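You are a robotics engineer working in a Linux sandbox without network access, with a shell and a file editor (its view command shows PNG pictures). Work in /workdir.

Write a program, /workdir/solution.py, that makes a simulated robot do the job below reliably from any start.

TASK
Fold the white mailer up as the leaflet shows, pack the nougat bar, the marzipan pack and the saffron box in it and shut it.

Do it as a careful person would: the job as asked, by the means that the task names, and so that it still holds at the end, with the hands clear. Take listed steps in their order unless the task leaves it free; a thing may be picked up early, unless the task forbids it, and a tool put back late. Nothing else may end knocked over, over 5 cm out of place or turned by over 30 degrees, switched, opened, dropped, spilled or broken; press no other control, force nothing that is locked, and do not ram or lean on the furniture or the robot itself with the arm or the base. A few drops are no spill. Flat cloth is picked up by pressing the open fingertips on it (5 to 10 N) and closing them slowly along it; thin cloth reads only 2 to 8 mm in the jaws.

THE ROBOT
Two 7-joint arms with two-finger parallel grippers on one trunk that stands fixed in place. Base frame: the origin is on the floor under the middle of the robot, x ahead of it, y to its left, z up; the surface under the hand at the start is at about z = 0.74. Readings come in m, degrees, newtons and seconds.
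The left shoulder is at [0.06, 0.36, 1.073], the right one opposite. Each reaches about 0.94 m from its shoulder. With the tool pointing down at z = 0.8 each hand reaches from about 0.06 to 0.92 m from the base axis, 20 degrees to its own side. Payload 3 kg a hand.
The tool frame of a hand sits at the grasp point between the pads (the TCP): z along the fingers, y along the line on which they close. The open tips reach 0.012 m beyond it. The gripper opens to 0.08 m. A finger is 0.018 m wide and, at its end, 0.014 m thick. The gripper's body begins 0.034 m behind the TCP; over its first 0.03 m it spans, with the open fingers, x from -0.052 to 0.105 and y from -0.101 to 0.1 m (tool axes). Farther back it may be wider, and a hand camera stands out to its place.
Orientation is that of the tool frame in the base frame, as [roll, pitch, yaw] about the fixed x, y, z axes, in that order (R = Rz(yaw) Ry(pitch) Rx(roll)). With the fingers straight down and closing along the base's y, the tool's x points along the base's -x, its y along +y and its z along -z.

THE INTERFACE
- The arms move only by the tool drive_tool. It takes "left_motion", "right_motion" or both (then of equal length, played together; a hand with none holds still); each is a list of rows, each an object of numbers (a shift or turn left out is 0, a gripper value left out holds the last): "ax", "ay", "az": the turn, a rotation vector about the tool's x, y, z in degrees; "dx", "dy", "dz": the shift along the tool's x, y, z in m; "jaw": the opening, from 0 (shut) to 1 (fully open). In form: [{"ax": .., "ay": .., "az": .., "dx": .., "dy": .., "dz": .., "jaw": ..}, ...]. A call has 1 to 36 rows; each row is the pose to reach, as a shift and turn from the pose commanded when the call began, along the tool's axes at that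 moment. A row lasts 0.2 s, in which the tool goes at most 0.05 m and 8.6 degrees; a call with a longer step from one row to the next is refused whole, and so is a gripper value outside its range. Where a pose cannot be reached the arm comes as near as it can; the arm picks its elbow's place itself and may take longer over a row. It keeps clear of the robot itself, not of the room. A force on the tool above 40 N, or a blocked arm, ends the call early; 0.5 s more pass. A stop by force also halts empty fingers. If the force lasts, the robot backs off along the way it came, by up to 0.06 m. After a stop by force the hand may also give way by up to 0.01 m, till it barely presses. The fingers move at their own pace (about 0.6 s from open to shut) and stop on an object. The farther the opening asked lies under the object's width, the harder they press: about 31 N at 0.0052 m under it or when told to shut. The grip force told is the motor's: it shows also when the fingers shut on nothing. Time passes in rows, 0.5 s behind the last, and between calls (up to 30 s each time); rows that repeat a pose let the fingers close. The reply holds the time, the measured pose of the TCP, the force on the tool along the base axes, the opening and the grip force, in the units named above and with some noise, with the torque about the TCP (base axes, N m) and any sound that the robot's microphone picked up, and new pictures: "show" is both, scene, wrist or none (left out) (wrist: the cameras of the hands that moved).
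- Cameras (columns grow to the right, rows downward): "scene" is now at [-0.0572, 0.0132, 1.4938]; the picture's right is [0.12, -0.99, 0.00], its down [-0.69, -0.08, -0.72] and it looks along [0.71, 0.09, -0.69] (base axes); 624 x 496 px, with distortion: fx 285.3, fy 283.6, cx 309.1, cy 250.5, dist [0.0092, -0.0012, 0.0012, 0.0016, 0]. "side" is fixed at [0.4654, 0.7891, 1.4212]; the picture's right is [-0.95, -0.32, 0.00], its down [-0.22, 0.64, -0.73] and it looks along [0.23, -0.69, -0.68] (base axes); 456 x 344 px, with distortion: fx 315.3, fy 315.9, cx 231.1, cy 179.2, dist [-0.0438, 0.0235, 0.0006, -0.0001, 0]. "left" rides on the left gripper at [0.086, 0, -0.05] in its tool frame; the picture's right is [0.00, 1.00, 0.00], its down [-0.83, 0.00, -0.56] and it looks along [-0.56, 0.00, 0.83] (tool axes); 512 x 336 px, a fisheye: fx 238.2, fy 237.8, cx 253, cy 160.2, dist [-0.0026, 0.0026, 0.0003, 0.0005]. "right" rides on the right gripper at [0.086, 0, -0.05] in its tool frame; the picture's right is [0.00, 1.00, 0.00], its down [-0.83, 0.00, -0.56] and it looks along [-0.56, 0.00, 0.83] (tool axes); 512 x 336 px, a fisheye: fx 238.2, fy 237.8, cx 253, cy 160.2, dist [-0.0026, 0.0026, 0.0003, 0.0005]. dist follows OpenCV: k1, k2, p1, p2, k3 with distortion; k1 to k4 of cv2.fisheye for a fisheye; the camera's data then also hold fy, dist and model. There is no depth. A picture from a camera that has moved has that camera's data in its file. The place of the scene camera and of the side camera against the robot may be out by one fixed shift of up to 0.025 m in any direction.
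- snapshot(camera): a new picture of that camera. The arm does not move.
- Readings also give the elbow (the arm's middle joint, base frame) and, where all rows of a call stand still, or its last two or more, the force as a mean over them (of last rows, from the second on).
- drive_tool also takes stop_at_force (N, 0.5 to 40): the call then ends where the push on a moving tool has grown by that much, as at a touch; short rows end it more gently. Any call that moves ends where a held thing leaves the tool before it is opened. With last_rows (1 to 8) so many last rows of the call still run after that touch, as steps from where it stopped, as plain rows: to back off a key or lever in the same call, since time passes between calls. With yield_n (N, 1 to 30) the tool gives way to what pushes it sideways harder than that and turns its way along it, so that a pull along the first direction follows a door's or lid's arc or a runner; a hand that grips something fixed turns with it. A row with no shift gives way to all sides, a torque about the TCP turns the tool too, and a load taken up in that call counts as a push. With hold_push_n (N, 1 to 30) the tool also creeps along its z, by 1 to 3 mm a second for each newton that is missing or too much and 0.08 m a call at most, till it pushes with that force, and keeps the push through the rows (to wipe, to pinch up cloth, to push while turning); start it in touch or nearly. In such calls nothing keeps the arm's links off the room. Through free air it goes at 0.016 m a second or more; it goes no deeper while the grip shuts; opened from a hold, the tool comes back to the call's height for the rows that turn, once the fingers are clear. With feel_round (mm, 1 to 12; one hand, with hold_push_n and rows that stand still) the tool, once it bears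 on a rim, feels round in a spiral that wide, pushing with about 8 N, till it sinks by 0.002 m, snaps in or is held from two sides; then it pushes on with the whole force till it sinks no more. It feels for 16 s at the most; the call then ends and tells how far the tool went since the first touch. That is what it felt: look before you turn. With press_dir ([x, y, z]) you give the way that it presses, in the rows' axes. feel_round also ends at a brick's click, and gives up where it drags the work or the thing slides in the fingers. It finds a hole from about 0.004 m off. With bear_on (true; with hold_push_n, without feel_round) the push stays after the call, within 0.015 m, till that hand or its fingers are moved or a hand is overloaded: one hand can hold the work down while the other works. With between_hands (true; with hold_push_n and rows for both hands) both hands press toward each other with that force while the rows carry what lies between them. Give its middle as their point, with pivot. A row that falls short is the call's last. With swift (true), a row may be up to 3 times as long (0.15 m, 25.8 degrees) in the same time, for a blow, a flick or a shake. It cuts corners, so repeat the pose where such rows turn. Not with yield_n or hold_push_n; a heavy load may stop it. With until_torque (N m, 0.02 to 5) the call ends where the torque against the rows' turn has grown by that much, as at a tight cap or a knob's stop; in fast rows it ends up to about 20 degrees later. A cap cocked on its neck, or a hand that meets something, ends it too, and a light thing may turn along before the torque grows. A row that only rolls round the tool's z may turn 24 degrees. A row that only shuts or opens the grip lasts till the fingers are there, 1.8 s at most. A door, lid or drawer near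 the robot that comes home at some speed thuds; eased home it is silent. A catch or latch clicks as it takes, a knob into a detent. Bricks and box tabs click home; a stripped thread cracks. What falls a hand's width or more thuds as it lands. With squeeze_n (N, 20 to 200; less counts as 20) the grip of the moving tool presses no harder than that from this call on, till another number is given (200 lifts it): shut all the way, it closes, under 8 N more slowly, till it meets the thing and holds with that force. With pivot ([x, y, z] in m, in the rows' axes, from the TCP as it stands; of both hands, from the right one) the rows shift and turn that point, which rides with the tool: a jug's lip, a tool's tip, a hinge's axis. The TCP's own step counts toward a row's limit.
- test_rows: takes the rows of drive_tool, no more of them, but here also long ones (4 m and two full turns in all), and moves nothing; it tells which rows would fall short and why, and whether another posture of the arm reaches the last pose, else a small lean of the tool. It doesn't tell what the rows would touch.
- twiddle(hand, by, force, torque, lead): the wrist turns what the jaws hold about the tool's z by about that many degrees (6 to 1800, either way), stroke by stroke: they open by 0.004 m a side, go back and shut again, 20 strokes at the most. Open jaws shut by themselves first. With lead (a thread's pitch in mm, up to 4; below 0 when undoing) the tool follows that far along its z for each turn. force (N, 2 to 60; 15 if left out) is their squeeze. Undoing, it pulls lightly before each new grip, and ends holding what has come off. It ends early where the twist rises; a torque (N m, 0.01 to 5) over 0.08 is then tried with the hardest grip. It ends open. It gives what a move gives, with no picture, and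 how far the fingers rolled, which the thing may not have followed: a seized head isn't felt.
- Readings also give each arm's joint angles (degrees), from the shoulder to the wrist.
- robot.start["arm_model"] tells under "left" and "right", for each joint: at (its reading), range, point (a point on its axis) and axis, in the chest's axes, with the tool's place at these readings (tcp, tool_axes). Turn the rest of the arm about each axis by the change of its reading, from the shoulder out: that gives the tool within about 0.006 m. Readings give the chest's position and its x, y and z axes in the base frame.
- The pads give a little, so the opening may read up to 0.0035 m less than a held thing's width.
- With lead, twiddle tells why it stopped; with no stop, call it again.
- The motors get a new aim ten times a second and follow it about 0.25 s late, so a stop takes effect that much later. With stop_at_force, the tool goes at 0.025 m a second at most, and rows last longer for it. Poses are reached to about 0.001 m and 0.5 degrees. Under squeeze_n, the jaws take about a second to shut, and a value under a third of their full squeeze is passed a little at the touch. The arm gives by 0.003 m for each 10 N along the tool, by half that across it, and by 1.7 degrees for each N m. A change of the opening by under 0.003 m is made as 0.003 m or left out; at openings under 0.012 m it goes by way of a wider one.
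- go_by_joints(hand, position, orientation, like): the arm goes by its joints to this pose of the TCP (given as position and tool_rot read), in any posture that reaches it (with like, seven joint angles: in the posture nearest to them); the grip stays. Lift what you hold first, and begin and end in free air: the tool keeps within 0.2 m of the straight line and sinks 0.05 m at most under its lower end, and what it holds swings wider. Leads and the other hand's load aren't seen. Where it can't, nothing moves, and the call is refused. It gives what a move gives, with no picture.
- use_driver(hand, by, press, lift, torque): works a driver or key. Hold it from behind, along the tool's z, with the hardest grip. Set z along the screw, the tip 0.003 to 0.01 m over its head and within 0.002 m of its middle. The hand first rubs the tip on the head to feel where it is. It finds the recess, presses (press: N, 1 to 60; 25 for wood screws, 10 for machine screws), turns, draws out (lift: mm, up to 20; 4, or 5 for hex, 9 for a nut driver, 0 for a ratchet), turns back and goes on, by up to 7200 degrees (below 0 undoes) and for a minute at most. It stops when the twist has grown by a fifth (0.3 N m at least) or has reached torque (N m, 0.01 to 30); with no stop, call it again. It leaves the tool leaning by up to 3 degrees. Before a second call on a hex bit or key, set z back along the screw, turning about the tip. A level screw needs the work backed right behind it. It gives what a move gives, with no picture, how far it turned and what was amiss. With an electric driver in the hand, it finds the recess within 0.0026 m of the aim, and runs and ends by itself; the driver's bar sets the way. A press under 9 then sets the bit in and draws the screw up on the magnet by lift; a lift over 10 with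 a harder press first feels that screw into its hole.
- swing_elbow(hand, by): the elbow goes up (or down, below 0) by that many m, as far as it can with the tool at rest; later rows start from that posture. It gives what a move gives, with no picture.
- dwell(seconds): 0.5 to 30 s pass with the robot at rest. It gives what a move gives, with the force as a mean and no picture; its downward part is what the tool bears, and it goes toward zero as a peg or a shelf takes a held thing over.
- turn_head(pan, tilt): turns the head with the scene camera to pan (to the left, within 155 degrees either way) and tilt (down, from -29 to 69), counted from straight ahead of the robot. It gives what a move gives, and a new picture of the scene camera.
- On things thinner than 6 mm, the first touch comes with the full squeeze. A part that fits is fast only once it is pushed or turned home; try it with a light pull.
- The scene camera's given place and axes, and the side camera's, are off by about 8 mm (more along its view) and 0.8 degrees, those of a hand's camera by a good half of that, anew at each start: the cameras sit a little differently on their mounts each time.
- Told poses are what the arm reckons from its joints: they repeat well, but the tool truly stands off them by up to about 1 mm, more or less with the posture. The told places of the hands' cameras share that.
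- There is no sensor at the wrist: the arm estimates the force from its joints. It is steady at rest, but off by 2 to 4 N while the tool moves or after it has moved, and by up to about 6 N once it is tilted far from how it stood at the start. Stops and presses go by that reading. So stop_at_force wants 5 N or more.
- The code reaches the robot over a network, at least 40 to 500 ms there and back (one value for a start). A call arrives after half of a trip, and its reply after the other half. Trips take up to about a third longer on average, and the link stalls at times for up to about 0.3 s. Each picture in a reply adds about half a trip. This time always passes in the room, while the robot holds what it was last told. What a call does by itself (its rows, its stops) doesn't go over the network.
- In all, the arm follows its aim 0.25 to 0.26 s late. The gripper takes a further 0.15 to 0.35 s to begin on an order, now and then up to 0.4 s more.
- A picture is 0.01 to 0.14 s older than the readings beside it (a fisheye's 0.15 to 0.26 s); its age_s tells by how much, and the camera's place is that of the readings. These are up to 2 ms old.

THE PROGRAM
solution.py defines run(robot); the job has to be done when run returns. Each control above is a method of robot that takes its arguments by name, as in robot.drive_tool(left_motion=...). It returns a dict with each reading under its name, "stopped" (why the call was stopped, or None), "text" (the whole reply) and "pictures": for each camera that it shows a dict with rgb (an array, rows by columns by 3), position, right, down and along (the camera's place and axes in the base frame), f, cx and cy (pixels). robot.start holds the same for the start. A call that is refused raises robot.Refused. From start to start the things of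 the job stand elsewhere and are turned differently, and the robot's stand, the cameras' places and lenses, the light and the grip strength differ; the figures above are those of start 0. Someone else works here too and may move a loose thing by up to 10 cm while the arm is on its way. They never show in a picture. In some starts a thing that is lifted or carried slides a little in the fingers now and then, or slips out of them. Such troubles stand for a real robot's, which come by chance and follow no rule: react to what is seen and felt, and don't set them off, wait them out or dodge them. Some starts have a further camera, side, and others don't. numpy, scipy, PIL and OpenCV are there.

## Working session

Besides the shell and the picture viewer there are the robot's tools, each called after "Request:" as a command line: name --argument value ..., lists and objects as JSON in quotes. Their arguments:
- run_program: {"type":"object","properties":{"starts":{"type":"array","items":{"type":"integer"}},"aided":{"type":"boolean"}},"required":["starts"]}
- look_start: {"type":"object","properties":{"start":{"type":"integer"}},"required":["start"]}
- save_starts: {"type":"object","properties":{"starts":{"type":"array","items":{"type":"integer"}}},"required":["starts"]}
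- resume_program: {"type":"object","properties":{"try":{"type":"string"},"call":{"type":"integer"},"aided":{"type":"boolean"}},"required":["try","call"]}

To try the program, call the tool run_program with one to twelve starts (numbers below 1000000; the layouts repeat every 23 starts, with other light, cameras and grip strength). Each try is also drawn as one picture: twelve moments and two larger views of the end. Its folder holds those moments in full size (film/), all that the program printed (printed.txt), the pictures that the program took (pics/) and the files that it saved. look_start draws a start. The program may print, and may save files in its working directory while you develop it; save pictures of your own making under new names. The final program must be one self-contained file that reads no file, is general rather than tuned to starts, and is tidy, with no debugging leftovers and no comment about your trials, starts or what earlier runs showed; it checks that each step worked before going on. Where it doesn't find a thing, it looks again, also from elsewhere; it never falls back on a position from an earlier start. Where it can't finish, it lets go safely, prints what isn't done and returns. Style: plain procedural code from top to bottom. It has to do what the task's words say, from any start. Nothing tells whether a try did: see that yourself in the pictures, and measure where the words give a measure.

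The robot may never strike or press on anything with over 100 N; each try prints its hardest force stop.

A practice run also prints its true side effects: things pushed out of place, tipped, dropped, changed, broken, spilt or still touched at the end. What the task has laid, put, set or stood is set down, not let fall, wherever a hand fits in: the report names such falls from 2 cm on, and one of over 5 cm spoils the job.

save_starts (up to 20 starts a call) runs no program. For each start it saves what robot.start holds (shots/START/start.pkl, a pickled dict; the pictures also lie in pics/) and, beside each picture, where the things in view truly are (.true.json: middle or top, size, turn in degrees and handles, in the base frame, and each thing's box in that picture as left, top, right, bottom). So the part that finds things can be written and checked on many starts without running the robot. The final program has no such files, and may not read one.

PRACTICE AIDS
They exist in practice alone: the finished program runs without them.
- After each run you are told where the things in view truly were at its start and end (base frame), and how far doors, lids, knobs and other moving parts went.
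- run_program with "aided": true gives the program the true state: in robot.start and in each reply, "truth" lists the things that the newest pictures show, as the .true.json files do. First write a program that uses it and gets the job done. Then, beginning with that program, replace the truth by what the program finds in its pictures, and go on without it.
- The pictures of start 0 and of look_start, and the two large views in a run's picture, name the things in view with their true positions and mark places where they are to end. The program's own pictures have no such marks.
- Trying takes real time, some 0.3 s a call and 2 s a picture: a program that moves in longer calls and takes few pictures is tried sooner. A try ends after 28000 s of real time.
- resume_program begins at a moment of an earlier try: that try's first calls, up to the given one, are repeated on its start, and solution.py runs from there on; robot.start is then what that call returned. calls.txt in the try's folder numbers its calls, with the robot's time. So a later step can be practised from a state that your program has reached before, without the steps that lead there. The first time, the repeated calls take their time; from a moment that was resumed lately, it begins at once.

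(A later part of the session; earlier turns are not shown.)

View /workdir/m_scene.png

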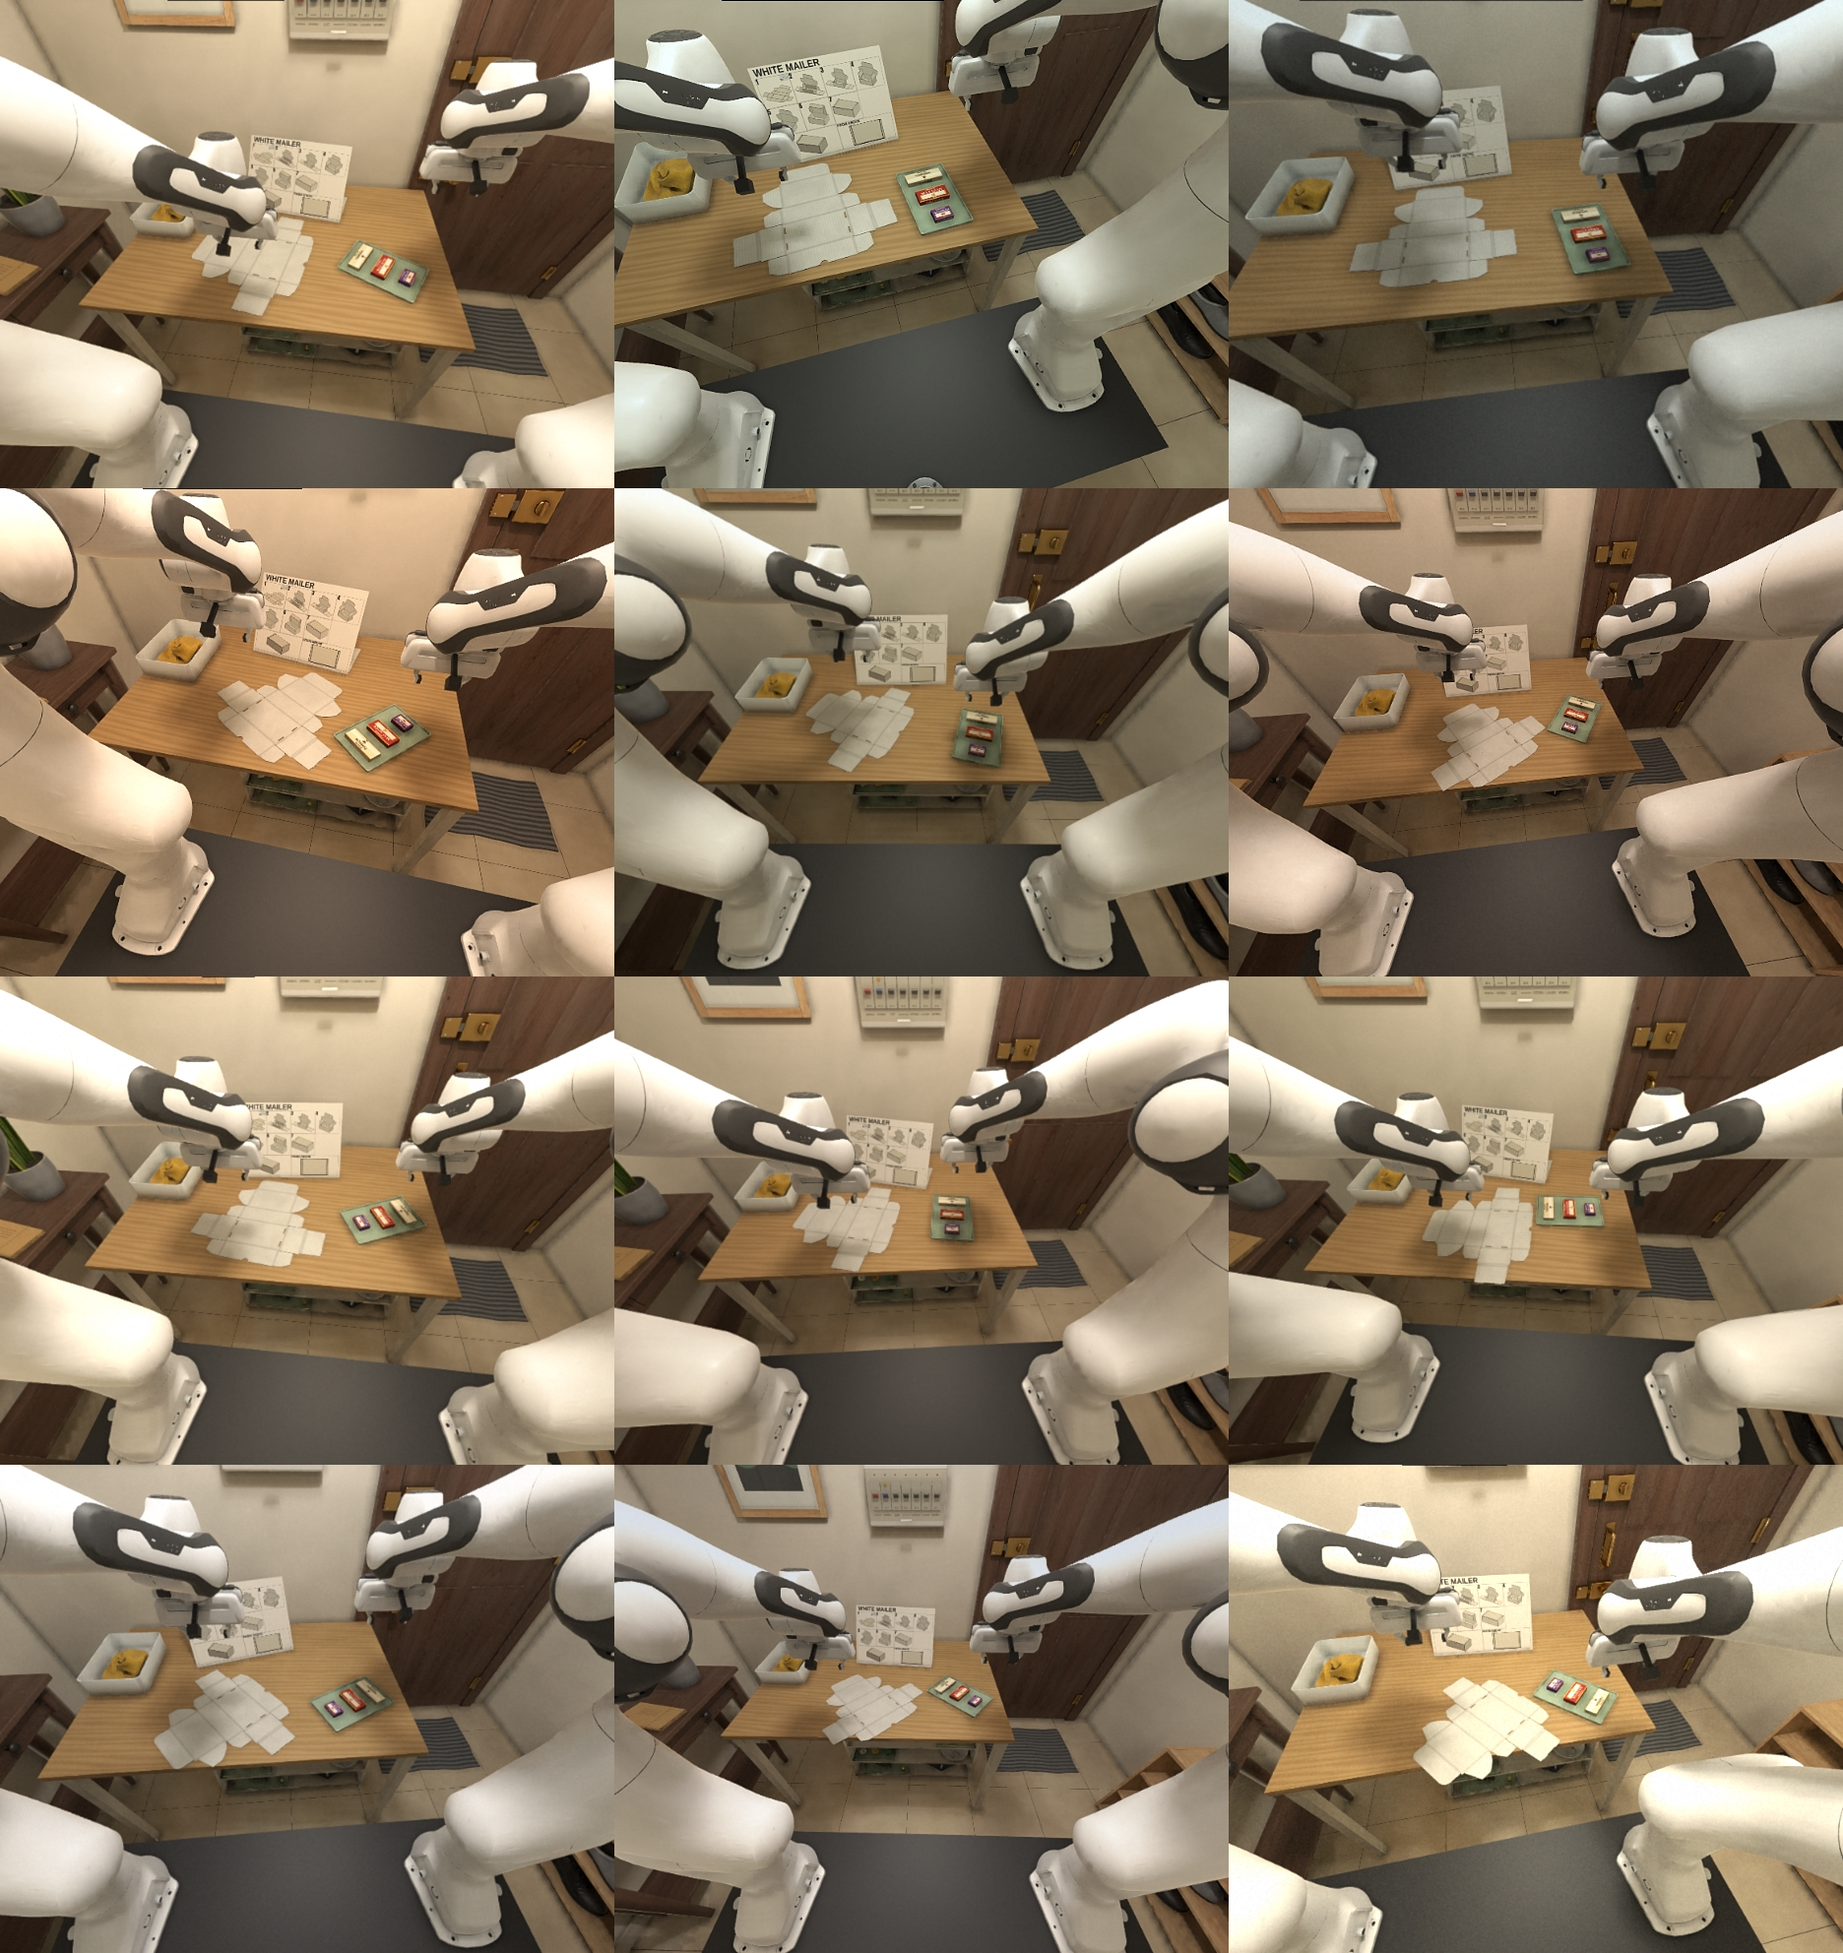

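View /workdir/m_left.png

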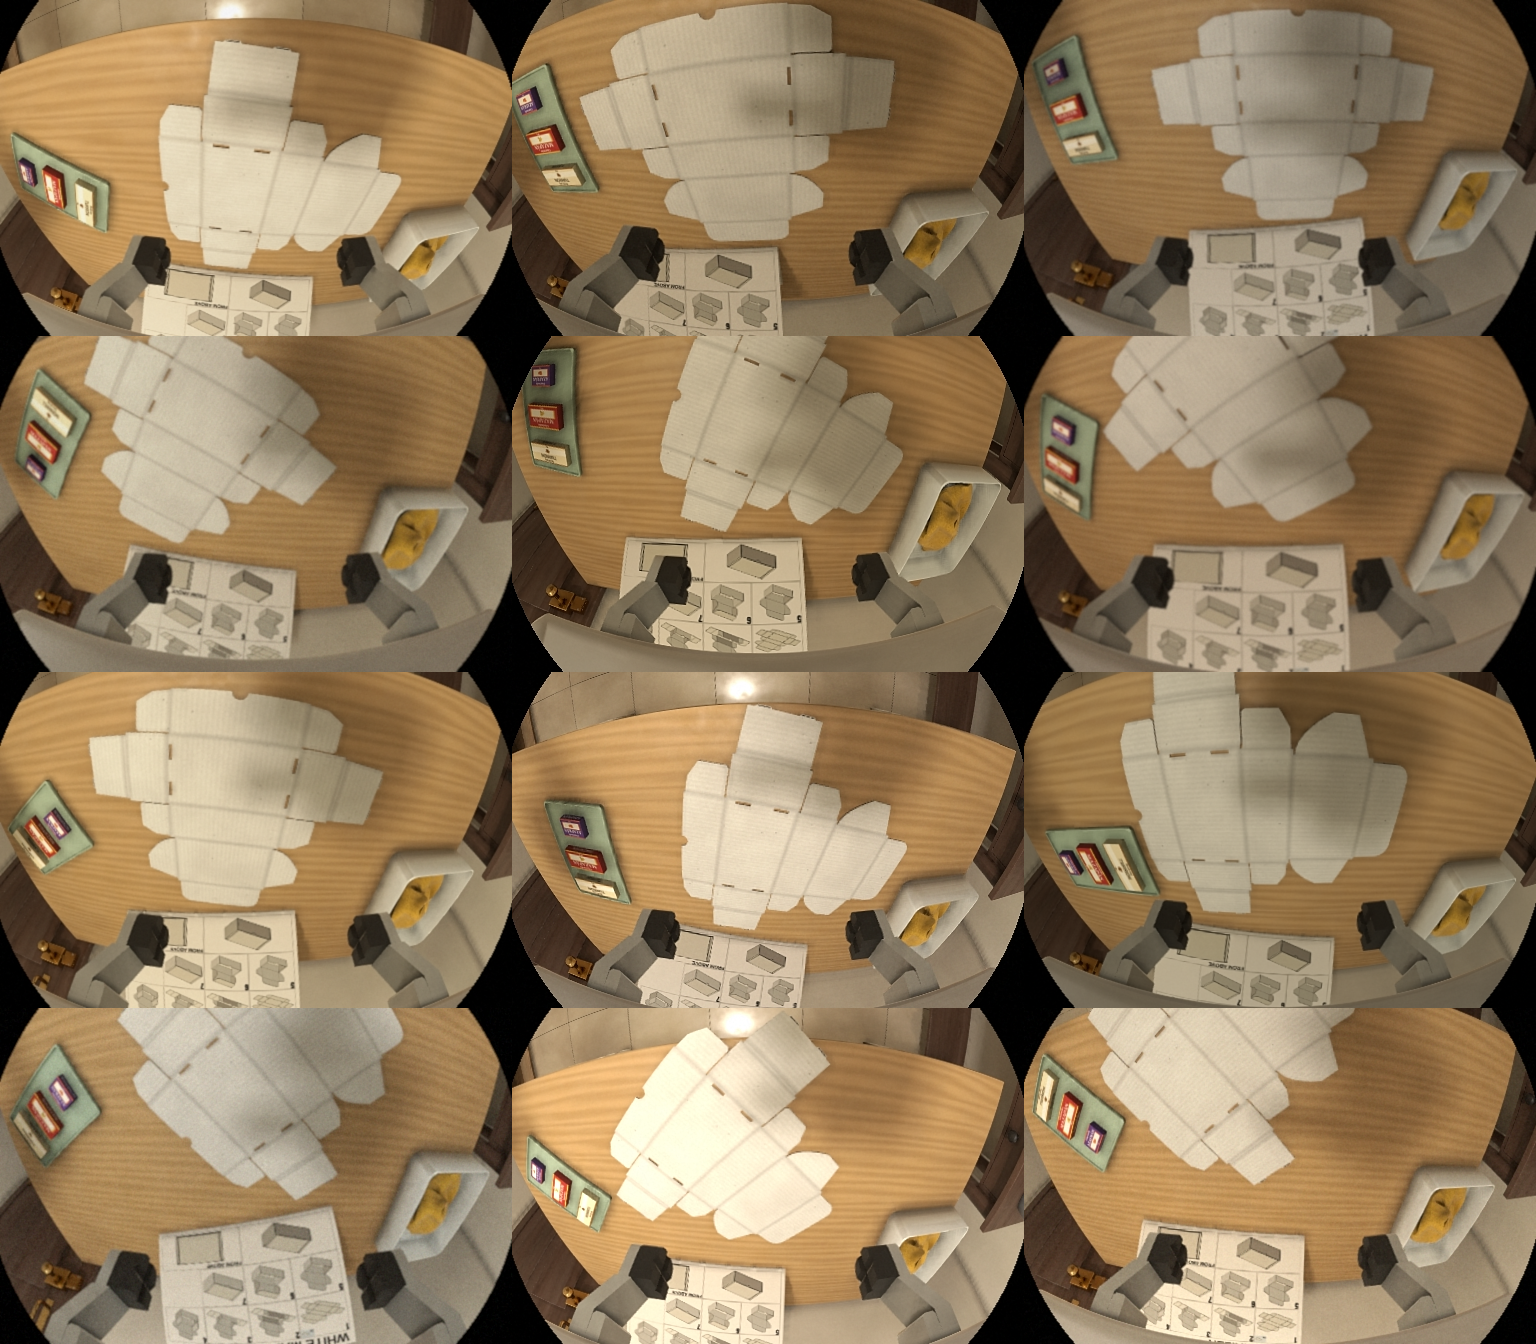

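```bash
cd /workdir; cat > base.py <<'E'
import numpy as np, cv2, json
from scipy.spatial.transform import Rotation as Rot, Slerp
S={}
def Rz(a): return Rot.from_euler('z',a,degrees=True).as_matrix()
def Ry(a): return Rot.from_euler('y',a,degrees=True).as_matrix()
def Rx(a): return Rot.from_euler('x',a,degrees=True).as_matrix()
DOWN=np.diag([-1.,1,-1])
def meas(r,h): return np.array(r[h+'_position'],float),Rot.from_euler('xyz',r[h+'_tool_rot'],degrees=True).as_matrix()
def init(robot):
    S['robot']=robot; S['last']=robot.start
    for h in('left','right'): S[h]=meas(robot.start,h)
def interp(a,b,step=0.04,turn=8):
    n=int(np.ceil(max(np.linalg.norm(b[0]-a[0])/step,np.degrees(Rot.from_matrix(a[1].T@b[1]).magnitude())/turn,1)))
    return n
def lerp(a,b,t):
    return a[0]+(b[0]-a[0])*t, a[1]@Rot.from_rotvec(Rot.from_matrix(a[1].T@b[1]).as_rotvec()*t).as_matrix()
def row(c,p,jaw=None):
    d=c[1].T@(p[0]-c[0]); a=Rot.from_matrix(c[1].T@p[1]).as_rotvec(degrees=True)
    r=dict(dx=float(d[0]),dy=float(d[1]),dz=float(d[2]),ax=float(a[0]),ay=float(a[1]),az=float(a[2]))
    if jaw is not None: r['jaw']=float(jaw)
    return r
def move(left=None,right=None,jaw={},step=0.04,turn=8,**kw):
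    T={h:p for h,p in(('left',left),('right',right)) if p is not None}
    T={h:(np.array(p[0],float),p[1]) for h,p in T.items()}
    n=max(interp(S[h],T[h],step,turn) for h in T)
    A={h:S[h] for h in T}
    for i0 in range(0,n,36):
        m={h+'_motion':[row(S[h],lerp(A[h],T[h],(i+1)/n),jaw.get(h)) for i in range(i0,min(n,i0+36))] for h in T}
        r=S['robot'].drive_tool(**m,**kw); S['last']=r
        if r['stopped']:
            print('STOP',r['stopped'])
            for h in T: S[h]=meas(r,h)
            return r
        for h in T: S[h]=lerp(A[h],T[h],min(n,i0+36)/n)
    return r
E
cat > t.py <<'E'
def run(robot):
    init(robot)
    r=move(left=([0.45,0.5,1.05],DOWN),right=([0.5,-0.4,1.05],DOWN),show='scene')
    print(r['text']); print(json.dumps(r.get('truth')))
    r=move(left=([0.72,0.17,0.92],Ry(-25)@DOWN),show='wrist')
    r=move(left=([0.78,0.17,0.98],Ry(-25)@DOWN),show='wrist')
    r=move(left=([0.78,0.24,0.98],Ry(-25)@DOWN),show='wrist')
    r=move(left=([0.78,0.10,0.98],Ry(-25)@DOWN),show='wrist')
    r=move(left=([0.78,0.17,0.90],Ry(-25)@DOWN),show='wrist')
    print(r['text'])
    r=move(left=([0.60,0.22,0.92],Ry(20)@DOWN),show='wrist')
    r=move(left=([0.72,0.22,1.0],Ry(33)@DOWN),show='wrist')
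    print(json.dumps(r.get('truth')))
    r=move(left=([0.5,0.15,0.95],DOWN),right=([0.5,-0.1,0.95],Rx(56)@Rz(90)@DOWN),show='both')
    print(r['text'])
    r=move(left=([0.5,0.15,0.95],Rz(-90)@DOWN),jaw={'left':0})
    robot.snapshot(camera='right');robot.snapshot(camera='side');robot.snapshot(camera='left')
E
cat base.py t.py > solution.py
```

```text
(no output)
```

Request:
run_program --starts '[0]' --aided true

```text
start 0: the program ran to its end; ended at 22 s after 13 calls; force stops 0; side effects: none; picture: runs/003_start0/film.png
truly, at the start (base frame, m): white mailer middle [0.637, 0.217, 0.741], turned -9.0 degrees; nougat bar middle [0.668, -0.096, 0.754], turned -27.0 degrees; white mailer inside top [0.638, 0.221, 0.743], turned -9.0 degrees; marzipan pack middle [0.63, -0.172, 0.755], turned -27.0 degrees; saffron box middle [0.591, -0.248, 0.754], turned -27.0 degrees; white mailer left wall top middle [0.47, 0.242, 0.741], turned to 0.0 degrees (shut 90.0, open 0.0); white mailer left inner wall middle [0.434, 0.247, 0.741], turned to 0.0 degrees (shut 90.0, open 0.0); white mailer left outer wall middle [0.506, 0.236, 0.741], turned to -0.0 degrees (shut 90.0, open 0.0); white mailer left back ear middle [0.531, 0.322, 0.741], turned to 0.0 degrees (shut 90.0, open 0.0); white mailer left front ear middle [0.505, 0.147, 0.741], turned to -0.0 degrees (shut 90.0, open 0.0); white mailer left lid wing middle [0.553, 0.41, 0.741], turned to 0.0 degrees (shut 90.0, open 0.0); white mailer back wall middle [0.65, 0.306, 0.741], turned to -0.0 degrees (shut 90.0, open 0.0); white mailer front wall middle [0.624, 0.128, 0.741], turned to 0.0 degrees (shut 90.0, open 0.0); white mailer lid middle [0.663, 0.393, 0.741], turned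 to -0.0 degrees (shut 90.0, open 0.0); goods tray middle [0.63, -0.172, 0.746], turned -27.0 degrees; white mailer right back ear middle [0.769, 0.287, 0.741], turned to 0.0 degrees (shut 90.0, open 0.0)
truly, at the end (base frame, m): white mailer middle [0.637, 0.217, 0.741], turned -9.0 degrees; nougat bar middle [0.668, -0.096, 0.754], turned -27.0 degrees; white mailer inside top [0.638, 0.221, 0.743], turned -9.0 degrees; marzipan pack middle [0.63, -0.172, 0.755], turned -27.0 degrees; saffron box middle [0.591, -0.248, 0.754], turned -27.0 degrees; white mailer left front ear middle [0.505, 0.147, 0.741], turned to -0.0 degrees (shut 90.0, open 0.0); white mailer left outer wall middle [0.506, 0.236, 0.741], turned to -0.0 degrees (shut 90.0, open 0.0); white mailer left wall top middle [0.47, 0.242, 0.741], turned to 0.0 degrees (shut 90.0, open 0.0); white mailer left inner wall middle [0.434, 0.247, 0.741], turned to 0.0 degrees (shut 90.0, open 0.0); white mailer front wall middle [0.624, 0.128, 0.741], turned to 0.0 degrees (shut 90.0, open 0.0); goods tray middle [0.63, -0.172, 0.746], turned -27.0 degrees; white mailer left back ear middle [0.531, 0.322, 0.741], turned to 0.0 degrees (shut 90.0, open 0.0); white mailer back wall middle [0.65, 0.306, 0.741], turned to -0.0 degrees (shut 90.0, open 0.0); white mailer right front ear middle [0.743, 0.111, 0.741], turned to -0.0 degrees (shut 90.0, open 0.0); white mailer left lid wing middle [0.553, 0.41, 0.741], turned to 0.0 degrees (shut 90.0, open 0.0); white mailer right outer wall middle [0.768, 0.197, 0.741], turned to -0.0 degrees (shut 90.0, open 0.0)
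truly, parts that move: white mailer left wall top turns from 90 (shut) to 0 (open) degrees: 0 at the start, 0 to 0 on the way, 0 at the end; white mailer left inner wall turns from 90 (shut) to 0 (open) degrees: 0 at the start, 0 to 0 on the way, 0 at the end; white mailer left outer wall turns from 90 (shut) to 0 (open) degrees: -0 at the start, -0 to -0 on the way, -0 at the end; white mailer left back ear turns from 90 (shut) to 0 (open) degrees: 0 at the start, 0 to 0 on the way, 0 at the end; white mailer left front ear turns from 90 (shut) to 0 (open) degrees: -0 at the start, -0 to -0 on the way, -0 at the end; white mailer left lid wing turns from 90 (shut) to 0 (open) degrees: 0 at the start, 0 to 0 on the way, 0 at the end; white mailer back wall turns from 90 (shut) to 0 (open) degrees: -0 at the start, -0 to -0 on the way, -0 at the end; white mailer front wall turns from 90 (shut) to 0 (open) degrees: 0 at the start, 0 to 0 on the way, 0 at the end
0.192, 0.741], "now": 0.0, "shut_open": [90.0, 0.0]}, {"name": "white mailer back wall", "centre": [0.65, 0.306, 0.741], "moves": "turns", "axis": [0.99, -0.15, 0.0], "pivot": [0.645, 0.273, 0.741], "now": -0.0, "shut_open": [90.0, 0.0]}, {"name": "white mailer right front ear", "centre": [0.743, 0.111, 0.741], "handles": [[0.762, 0.112, 0.741]], "moves": "turns", "axis": [-0.15, -0.99, 0.0], "pivot": [0.717, 0.113, 0.741], "now": -0.0, "shut_open": [90.0, 0.0]}, {"name": "white mailer right inner wall", "centre": [0.84, 0.186, 0.741], "handles": [[0.865, 0.183, 0.741]], "moves": "turns", "axis": [-0.15, -0.99, 0.0], "pivot": [0.807, 0.191, 0.741], "now": 0.0, "shut_open": [90.0, 0.0]}, {"name": "white mailer front wall", "centre": [0.624, 0.128, 0.741], "moves": "turns", "axis": [-0.99, 0.15, 0.0], "pivot": [0.629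, 0.161, 0.741], "now": 0.0, "shut_open": [90.0, 0.0]}, {"name": "white mailer right lid wing", "centre": [0.774, 0.377, 0.741], "handles": [[0.801, 0.384, 0.741]], "moves": "turns", "axis": [-0.15, -0.99, 0.0], "pivot": [0.749, 0.379, 0.741], "now": 0.0, "shut_open": [90.0, 0.0]}, {"name": "white mailer lid", "centre": [0.663, 0.393, 0.741], "moves": "turns", "axis": [0.99, -0.15, 0.0], "pivot": [0.655, 0.339, 0.741], "now": -0.0, "shut_open": [90.0, 0.0]}, {"name": "mailer leaflet", "centre": [0.994, 0.179, 0.873], "size": [0.42, 0.193, 0.265], "yaw": -99.0, "tilt": 0, "foot_top_z": [0.74, 1.005]}, {"name": "white mailer left outer wall", "centre": [0.506, 0.236, 0.741], "moves": "turns", "axis": [0.15, 0.99, 0.0], "pivot": [0.54, 0.231, 0.741], "now": -0.0, "shut_open": [90.0, 0.0]}]
clock: 18.6
left_position: [0.495, 0.1498, 0.9443]
left_tool_rot: [179.8, 0.6, 179.9]
left_ft_force: [1.6, -0.2, 1.1]
left_ft_torque: [0.09, 0.34, 0.06]
left_grip_width: 0.08
left_finger_force: 0.1
left_joint angles: [12.3, -0.2, 13.6, 139.7, -0.6, 40.0, 26.2]
left_elbow: [0.1331, 0.3239, 1.3891]
right_position: [0.5003, -0.0991, 0.9503]
right_tool_rot: [-179.6, 56.0, -89.5]
right_ft_force: [-3.8, -2.6, 0.3]
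right_ft_torque: [0.19, -0.21, -0.25]
right_grip_width: 0.08
right_finger_force: 0.1
right_joint angles: [38.7, 4.9, -20.8, 139.6, 82.5, 54.3, -136.2]
right_elbow: [0.1588, -0.3181, 1.3809]
left joints allow a turn about the tool's z of: [230.0, -90.0]
right joints allow a turn about the tool's z of: [250.0, -70.0]
chest position: [0.0001, 0.0001, 1.0729]
chest axes: [[1.0, 0.0001, -0.0001], [-0.0001, 1.0, 0.0], [0.0001, 0.0, 1.0]]
head pan, tilt: [7.0, 44.0]
```

```bash
cd /workdir; ls runs/003_start0 runs/003_start0/*/; cat runs/003_start0/calls.txt | cut -c1-200
```

```text
runs/003_start0:
calls.txt
film
film.png
pics
printed.txt
solution.py

runs/003_start0/film/:
00_0s.png
01_0s.png
02_2s.png
03_2s.png
04_8s.png
05_8s.png
06_14s.png
07_14s.png
08_19s.png
09_19s.png
10_22s.png
11_22s.png

runs/003_start0/pics/:
000_left.json
000_left.png
000_right.json
000_right.png
000_scene.json
000_scene.png
000_side.json
000_side.png
001_scene.json
001_scene.png
002_left.json
002_left.png
003_left.json
003_left.png
004_left.json
004_left.png
006_left.json
006_left.png
007_left.json
007_left.png
008_left.json
008_left.png
010_left.json
010_left.png
011_left.json
011_left.png
011_right.json
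011_right.png
011_scene.json
011_scene.png
013_right.json
013_right.png
014_side.json
014_side.png
015_left.json
015_left.png
1 2.0 s drive_tool
2 5.1 s drive_tool
3 6.3 s drive_tool
4 7.5 s drive_tool
5 9.7 s drive_tool
6 11.0 s drive_tool
7 13.6 s drive_tool
8 15.2 s drive_tool
9 18.6 s drive_tool
10 21.8 s drive_tool
11 21.9 s snapshot
12 22.0 s snapshot
13 22.1 s snapshot
```

View /workdir/runs/003_start0/film.png

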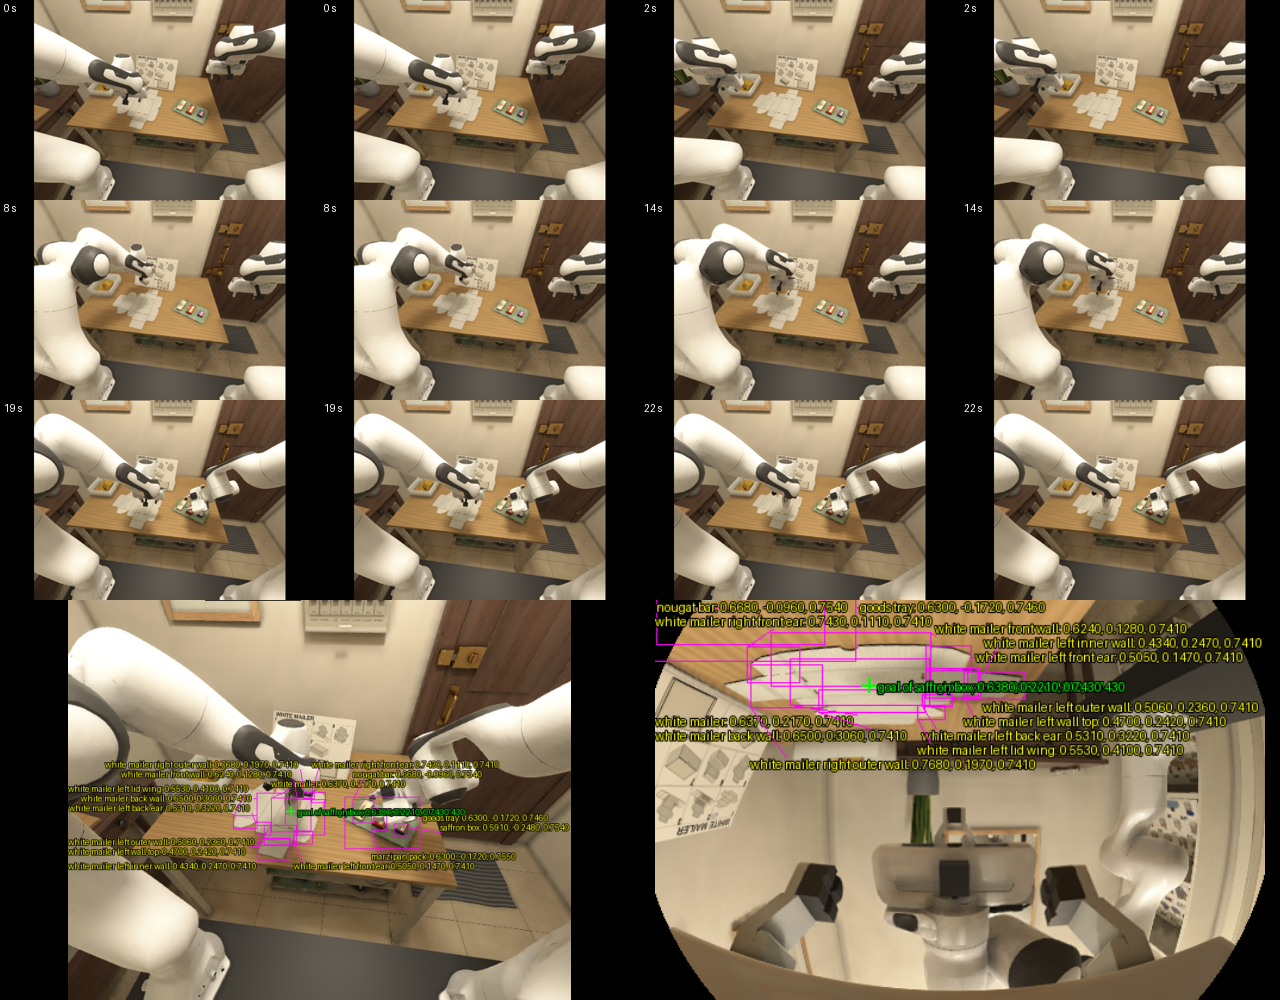

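```bash
cd /workdir; cat > mont.py <<'E'
import sys,cv2,numpy as np
# mont.py out cols scale rot files...
out,cols,sc,rot=sys.argv[1],int(sys.argv[2]),float(sys.argv[3]),int(sys.argv[4])
ims=[]
for f in sys.argv[5:]:
    i=cv2.imread(f)
    if rot and ('left' in f.split('/')[-1] or 'right' in f.split('/')[-1]): i=i[::-1,::-1]
    i=cv2.resize(i,None,fx=sc,fy=sc,interpolation=cv2.INTER_CUBIC if sc>1 else cv2.INTER_AREA)
    cv2.putText(i,f.split('/')[-1][:-4],(4,14),0,0.5,(0,255,255),1)
    ims.append(i)
h=max(i.shape[0] for i in ims); w=max(i.shape[1] for i in ims)
rows=(len(ims)+cols-1)//cols
M=np.zeros((rows*h,cols*w,3),np.uint8)
for k,i in enumerate(ims): M[k//cols*h:k//cols*h+i.shape[0],k%cols*w:k%cols*w+i.shape[1]]=i
cv2.imwrite(out,M)
E
P=runs/003_start0/pics; python3 mont.py m.png 2 1.9 1 $P/003_left.png $P/004_left.png $P/006_left.png $P/007_left.png; python3 mont.py m2.png 2 1.8 1 $P/008_left.png $P/010_left.png $P/011_right.png $P/013_right.png
```

```text
(no output)
```

View /workdir/m.png

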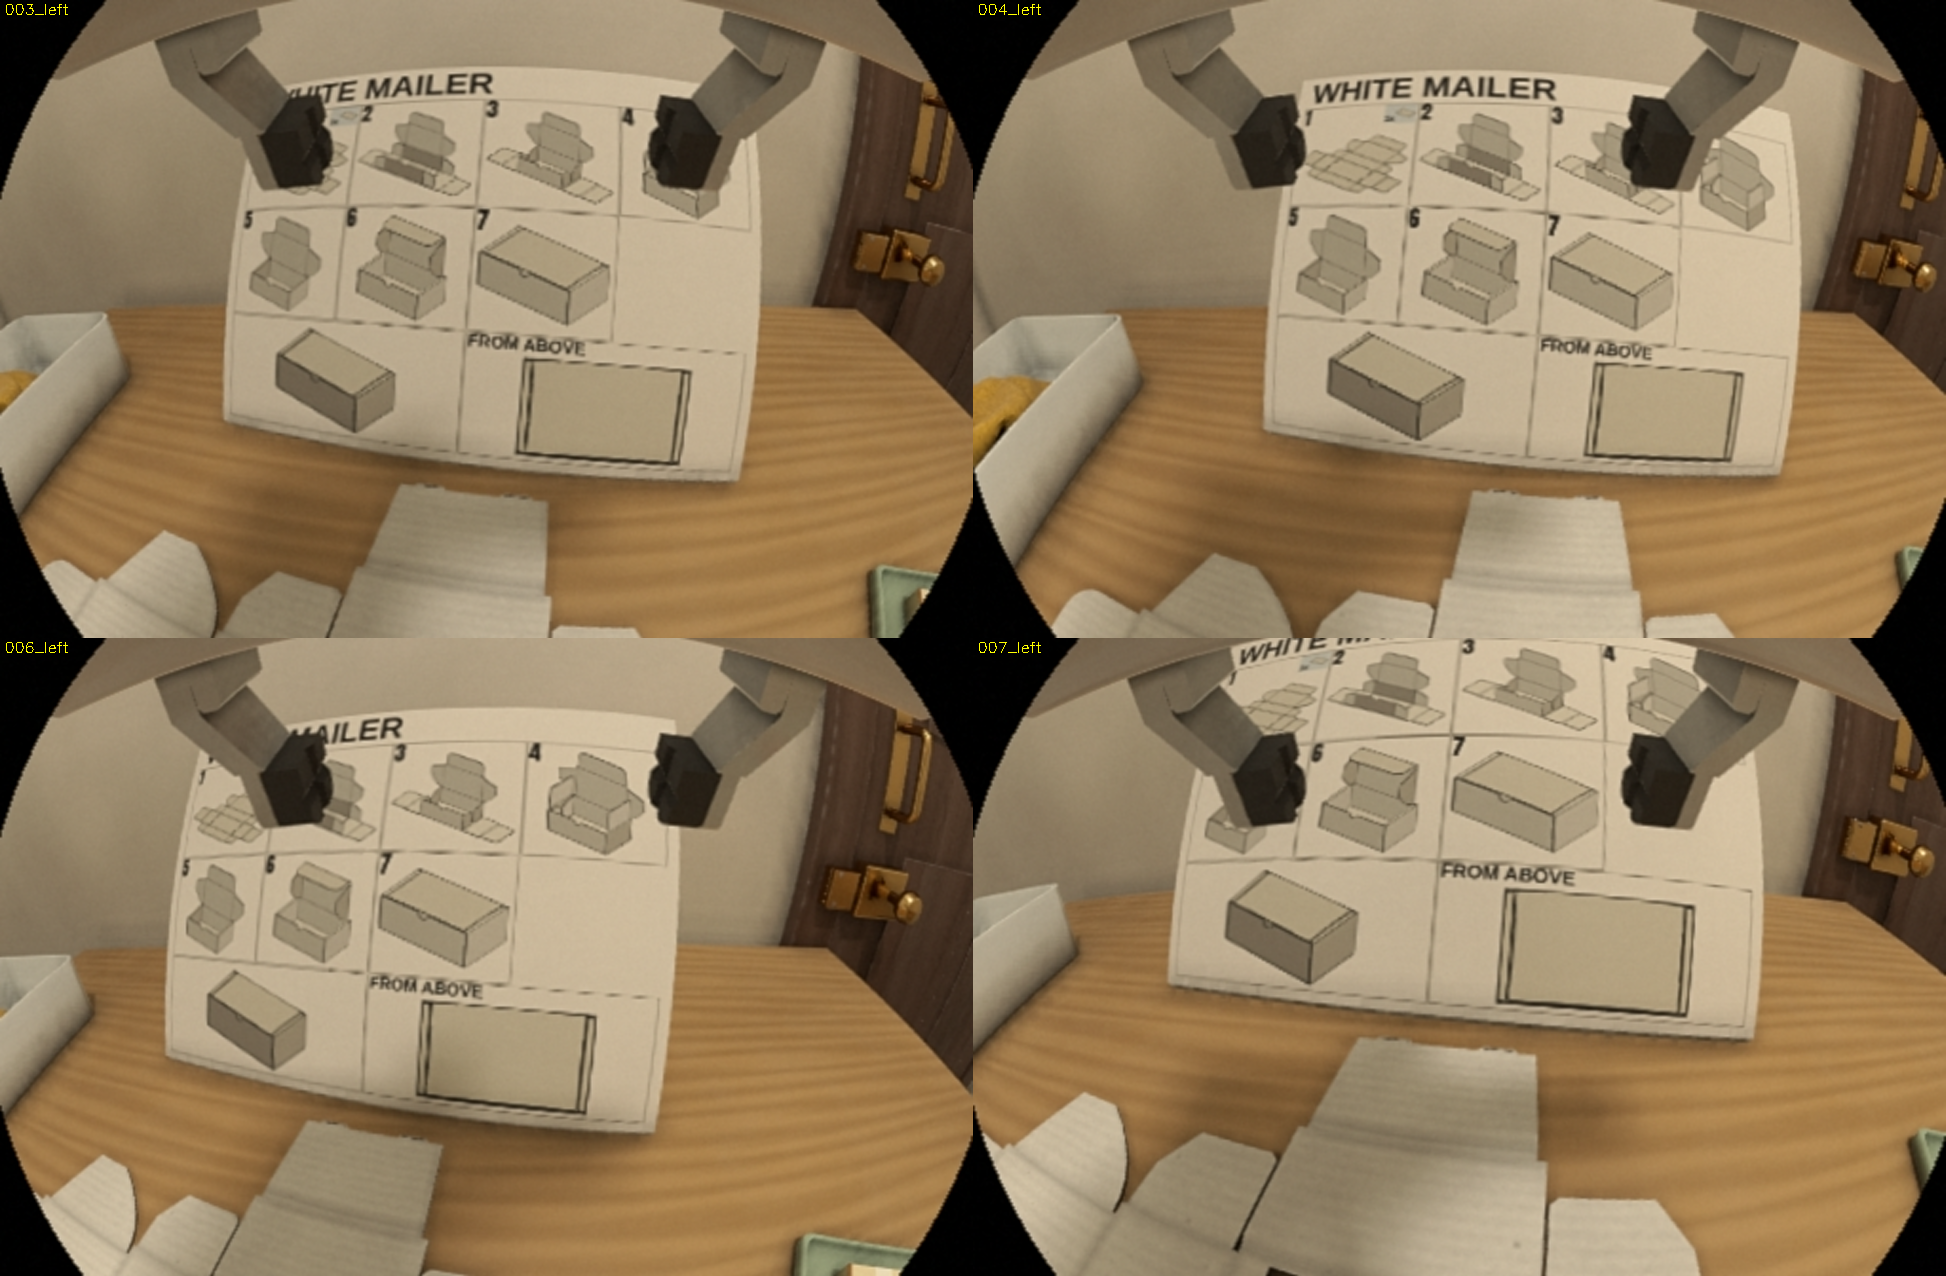

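View /workdir/m2.png

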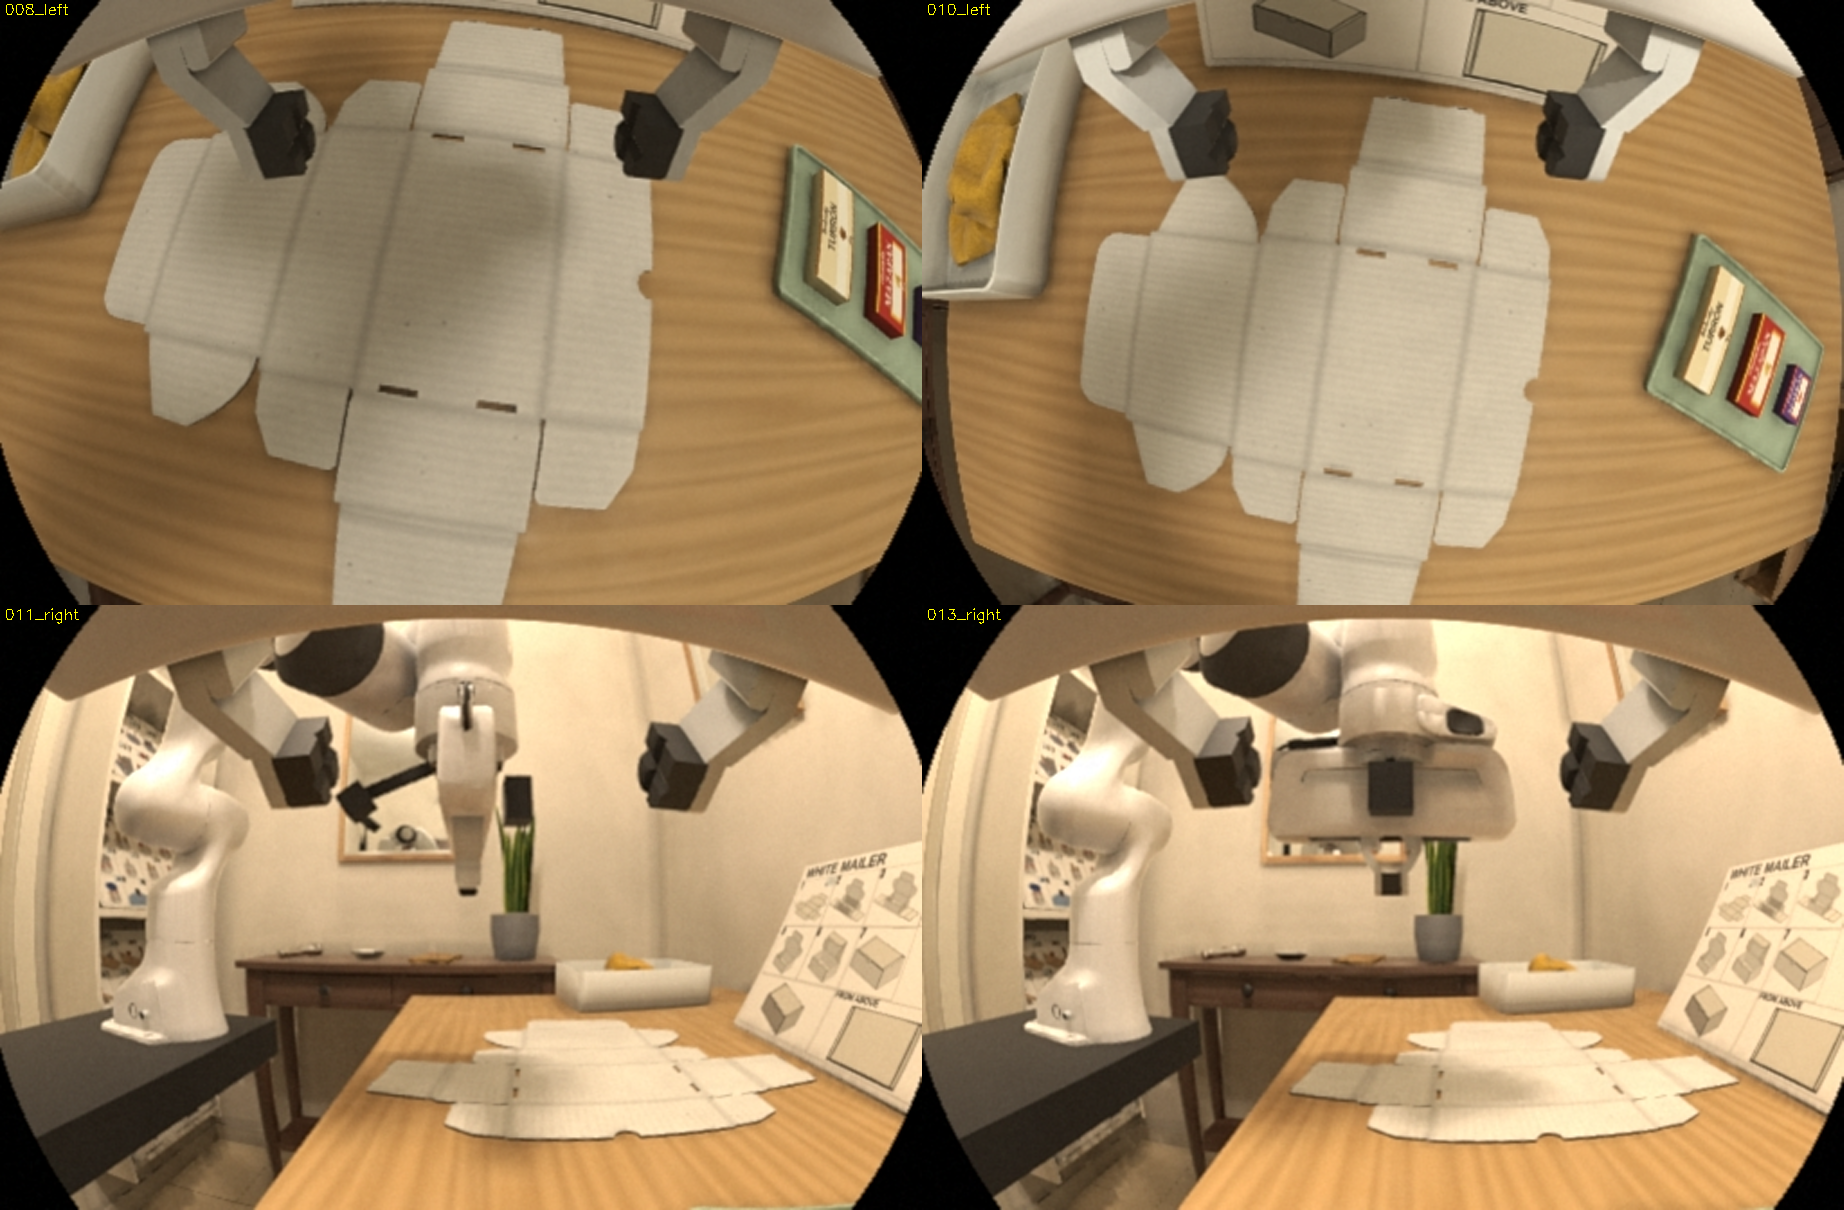

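```bash
cd /workdir; grep -o '"name": "mailer leaflet"[^}]*' runs/003_start0/printed.txt | head -1; cat > t.py <<'E'
def run(robot):
    init(robot)
    r=move(left=([0.78,0.30,0.98],Ry(-25)@DOWN),right=([0.5,-0.4,1.05],DOWN))
    R=Rz(-9)@Ry(-30)@DOWN
    r=move(left=([0.95,0.30,0.99],R),show='wrist')
    r=move(left=([0.94,0.20,0.99],R),show='wrist')
    r=move(left=([0.92,0.09,0.99],R),show='wrist')
    r=move(left=([0.91,0.27,0.93],R),show='wrist')
    print(r['text'])
    r=move(left=([0.5,0.15,1.0],DOWN),right=([0.5,-0.1,1.0],Rx(56)@Rz(90)@DOWN))
    r=move(left=([0.5,0.10,1.0],DOWN),right=([0.5,-0.05,1.02],Rx(56)@Rz(90)@DOWN),jaw={'left':0})
    robot.dwell(seconds=1);r=robot.snapshot(camera='right');print(r['text'])
    r=move(left=([0.5,0.10,1.0],Rz(-90)@DOWN),right=([0.5,-0.0,1.02],Rx(56)@Rz(90)@DOWN))
    robot.dwell(seconds=1);r=robot.snapshot(camera='right');print(r['text'])
    r=move(left=([0.5,0.10,1.0],Rz(-90)@DOWN),jaw={'left':0.5})
    robot.dwell(seconds=1);r=robot.snapshot(camera='right');print(r['text'])
    r=move(left=([0.5,0.10,1.0],Rz(-90)@DOWN),jaw={'left':1})
    robot.dwell(seconds=1);r=robot.snapshot(camera='right');print(r['text'])
E
cat base.py t.py > solution.py
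```

```text
"name": "mailer leaflet", "centre": [0.994, 0.179, 0.873], "size": [0.42, 0.193, 0.265], "yaw": -99.0, "tilt": 0, "foot_top_z": [0.74, 1.005]
```

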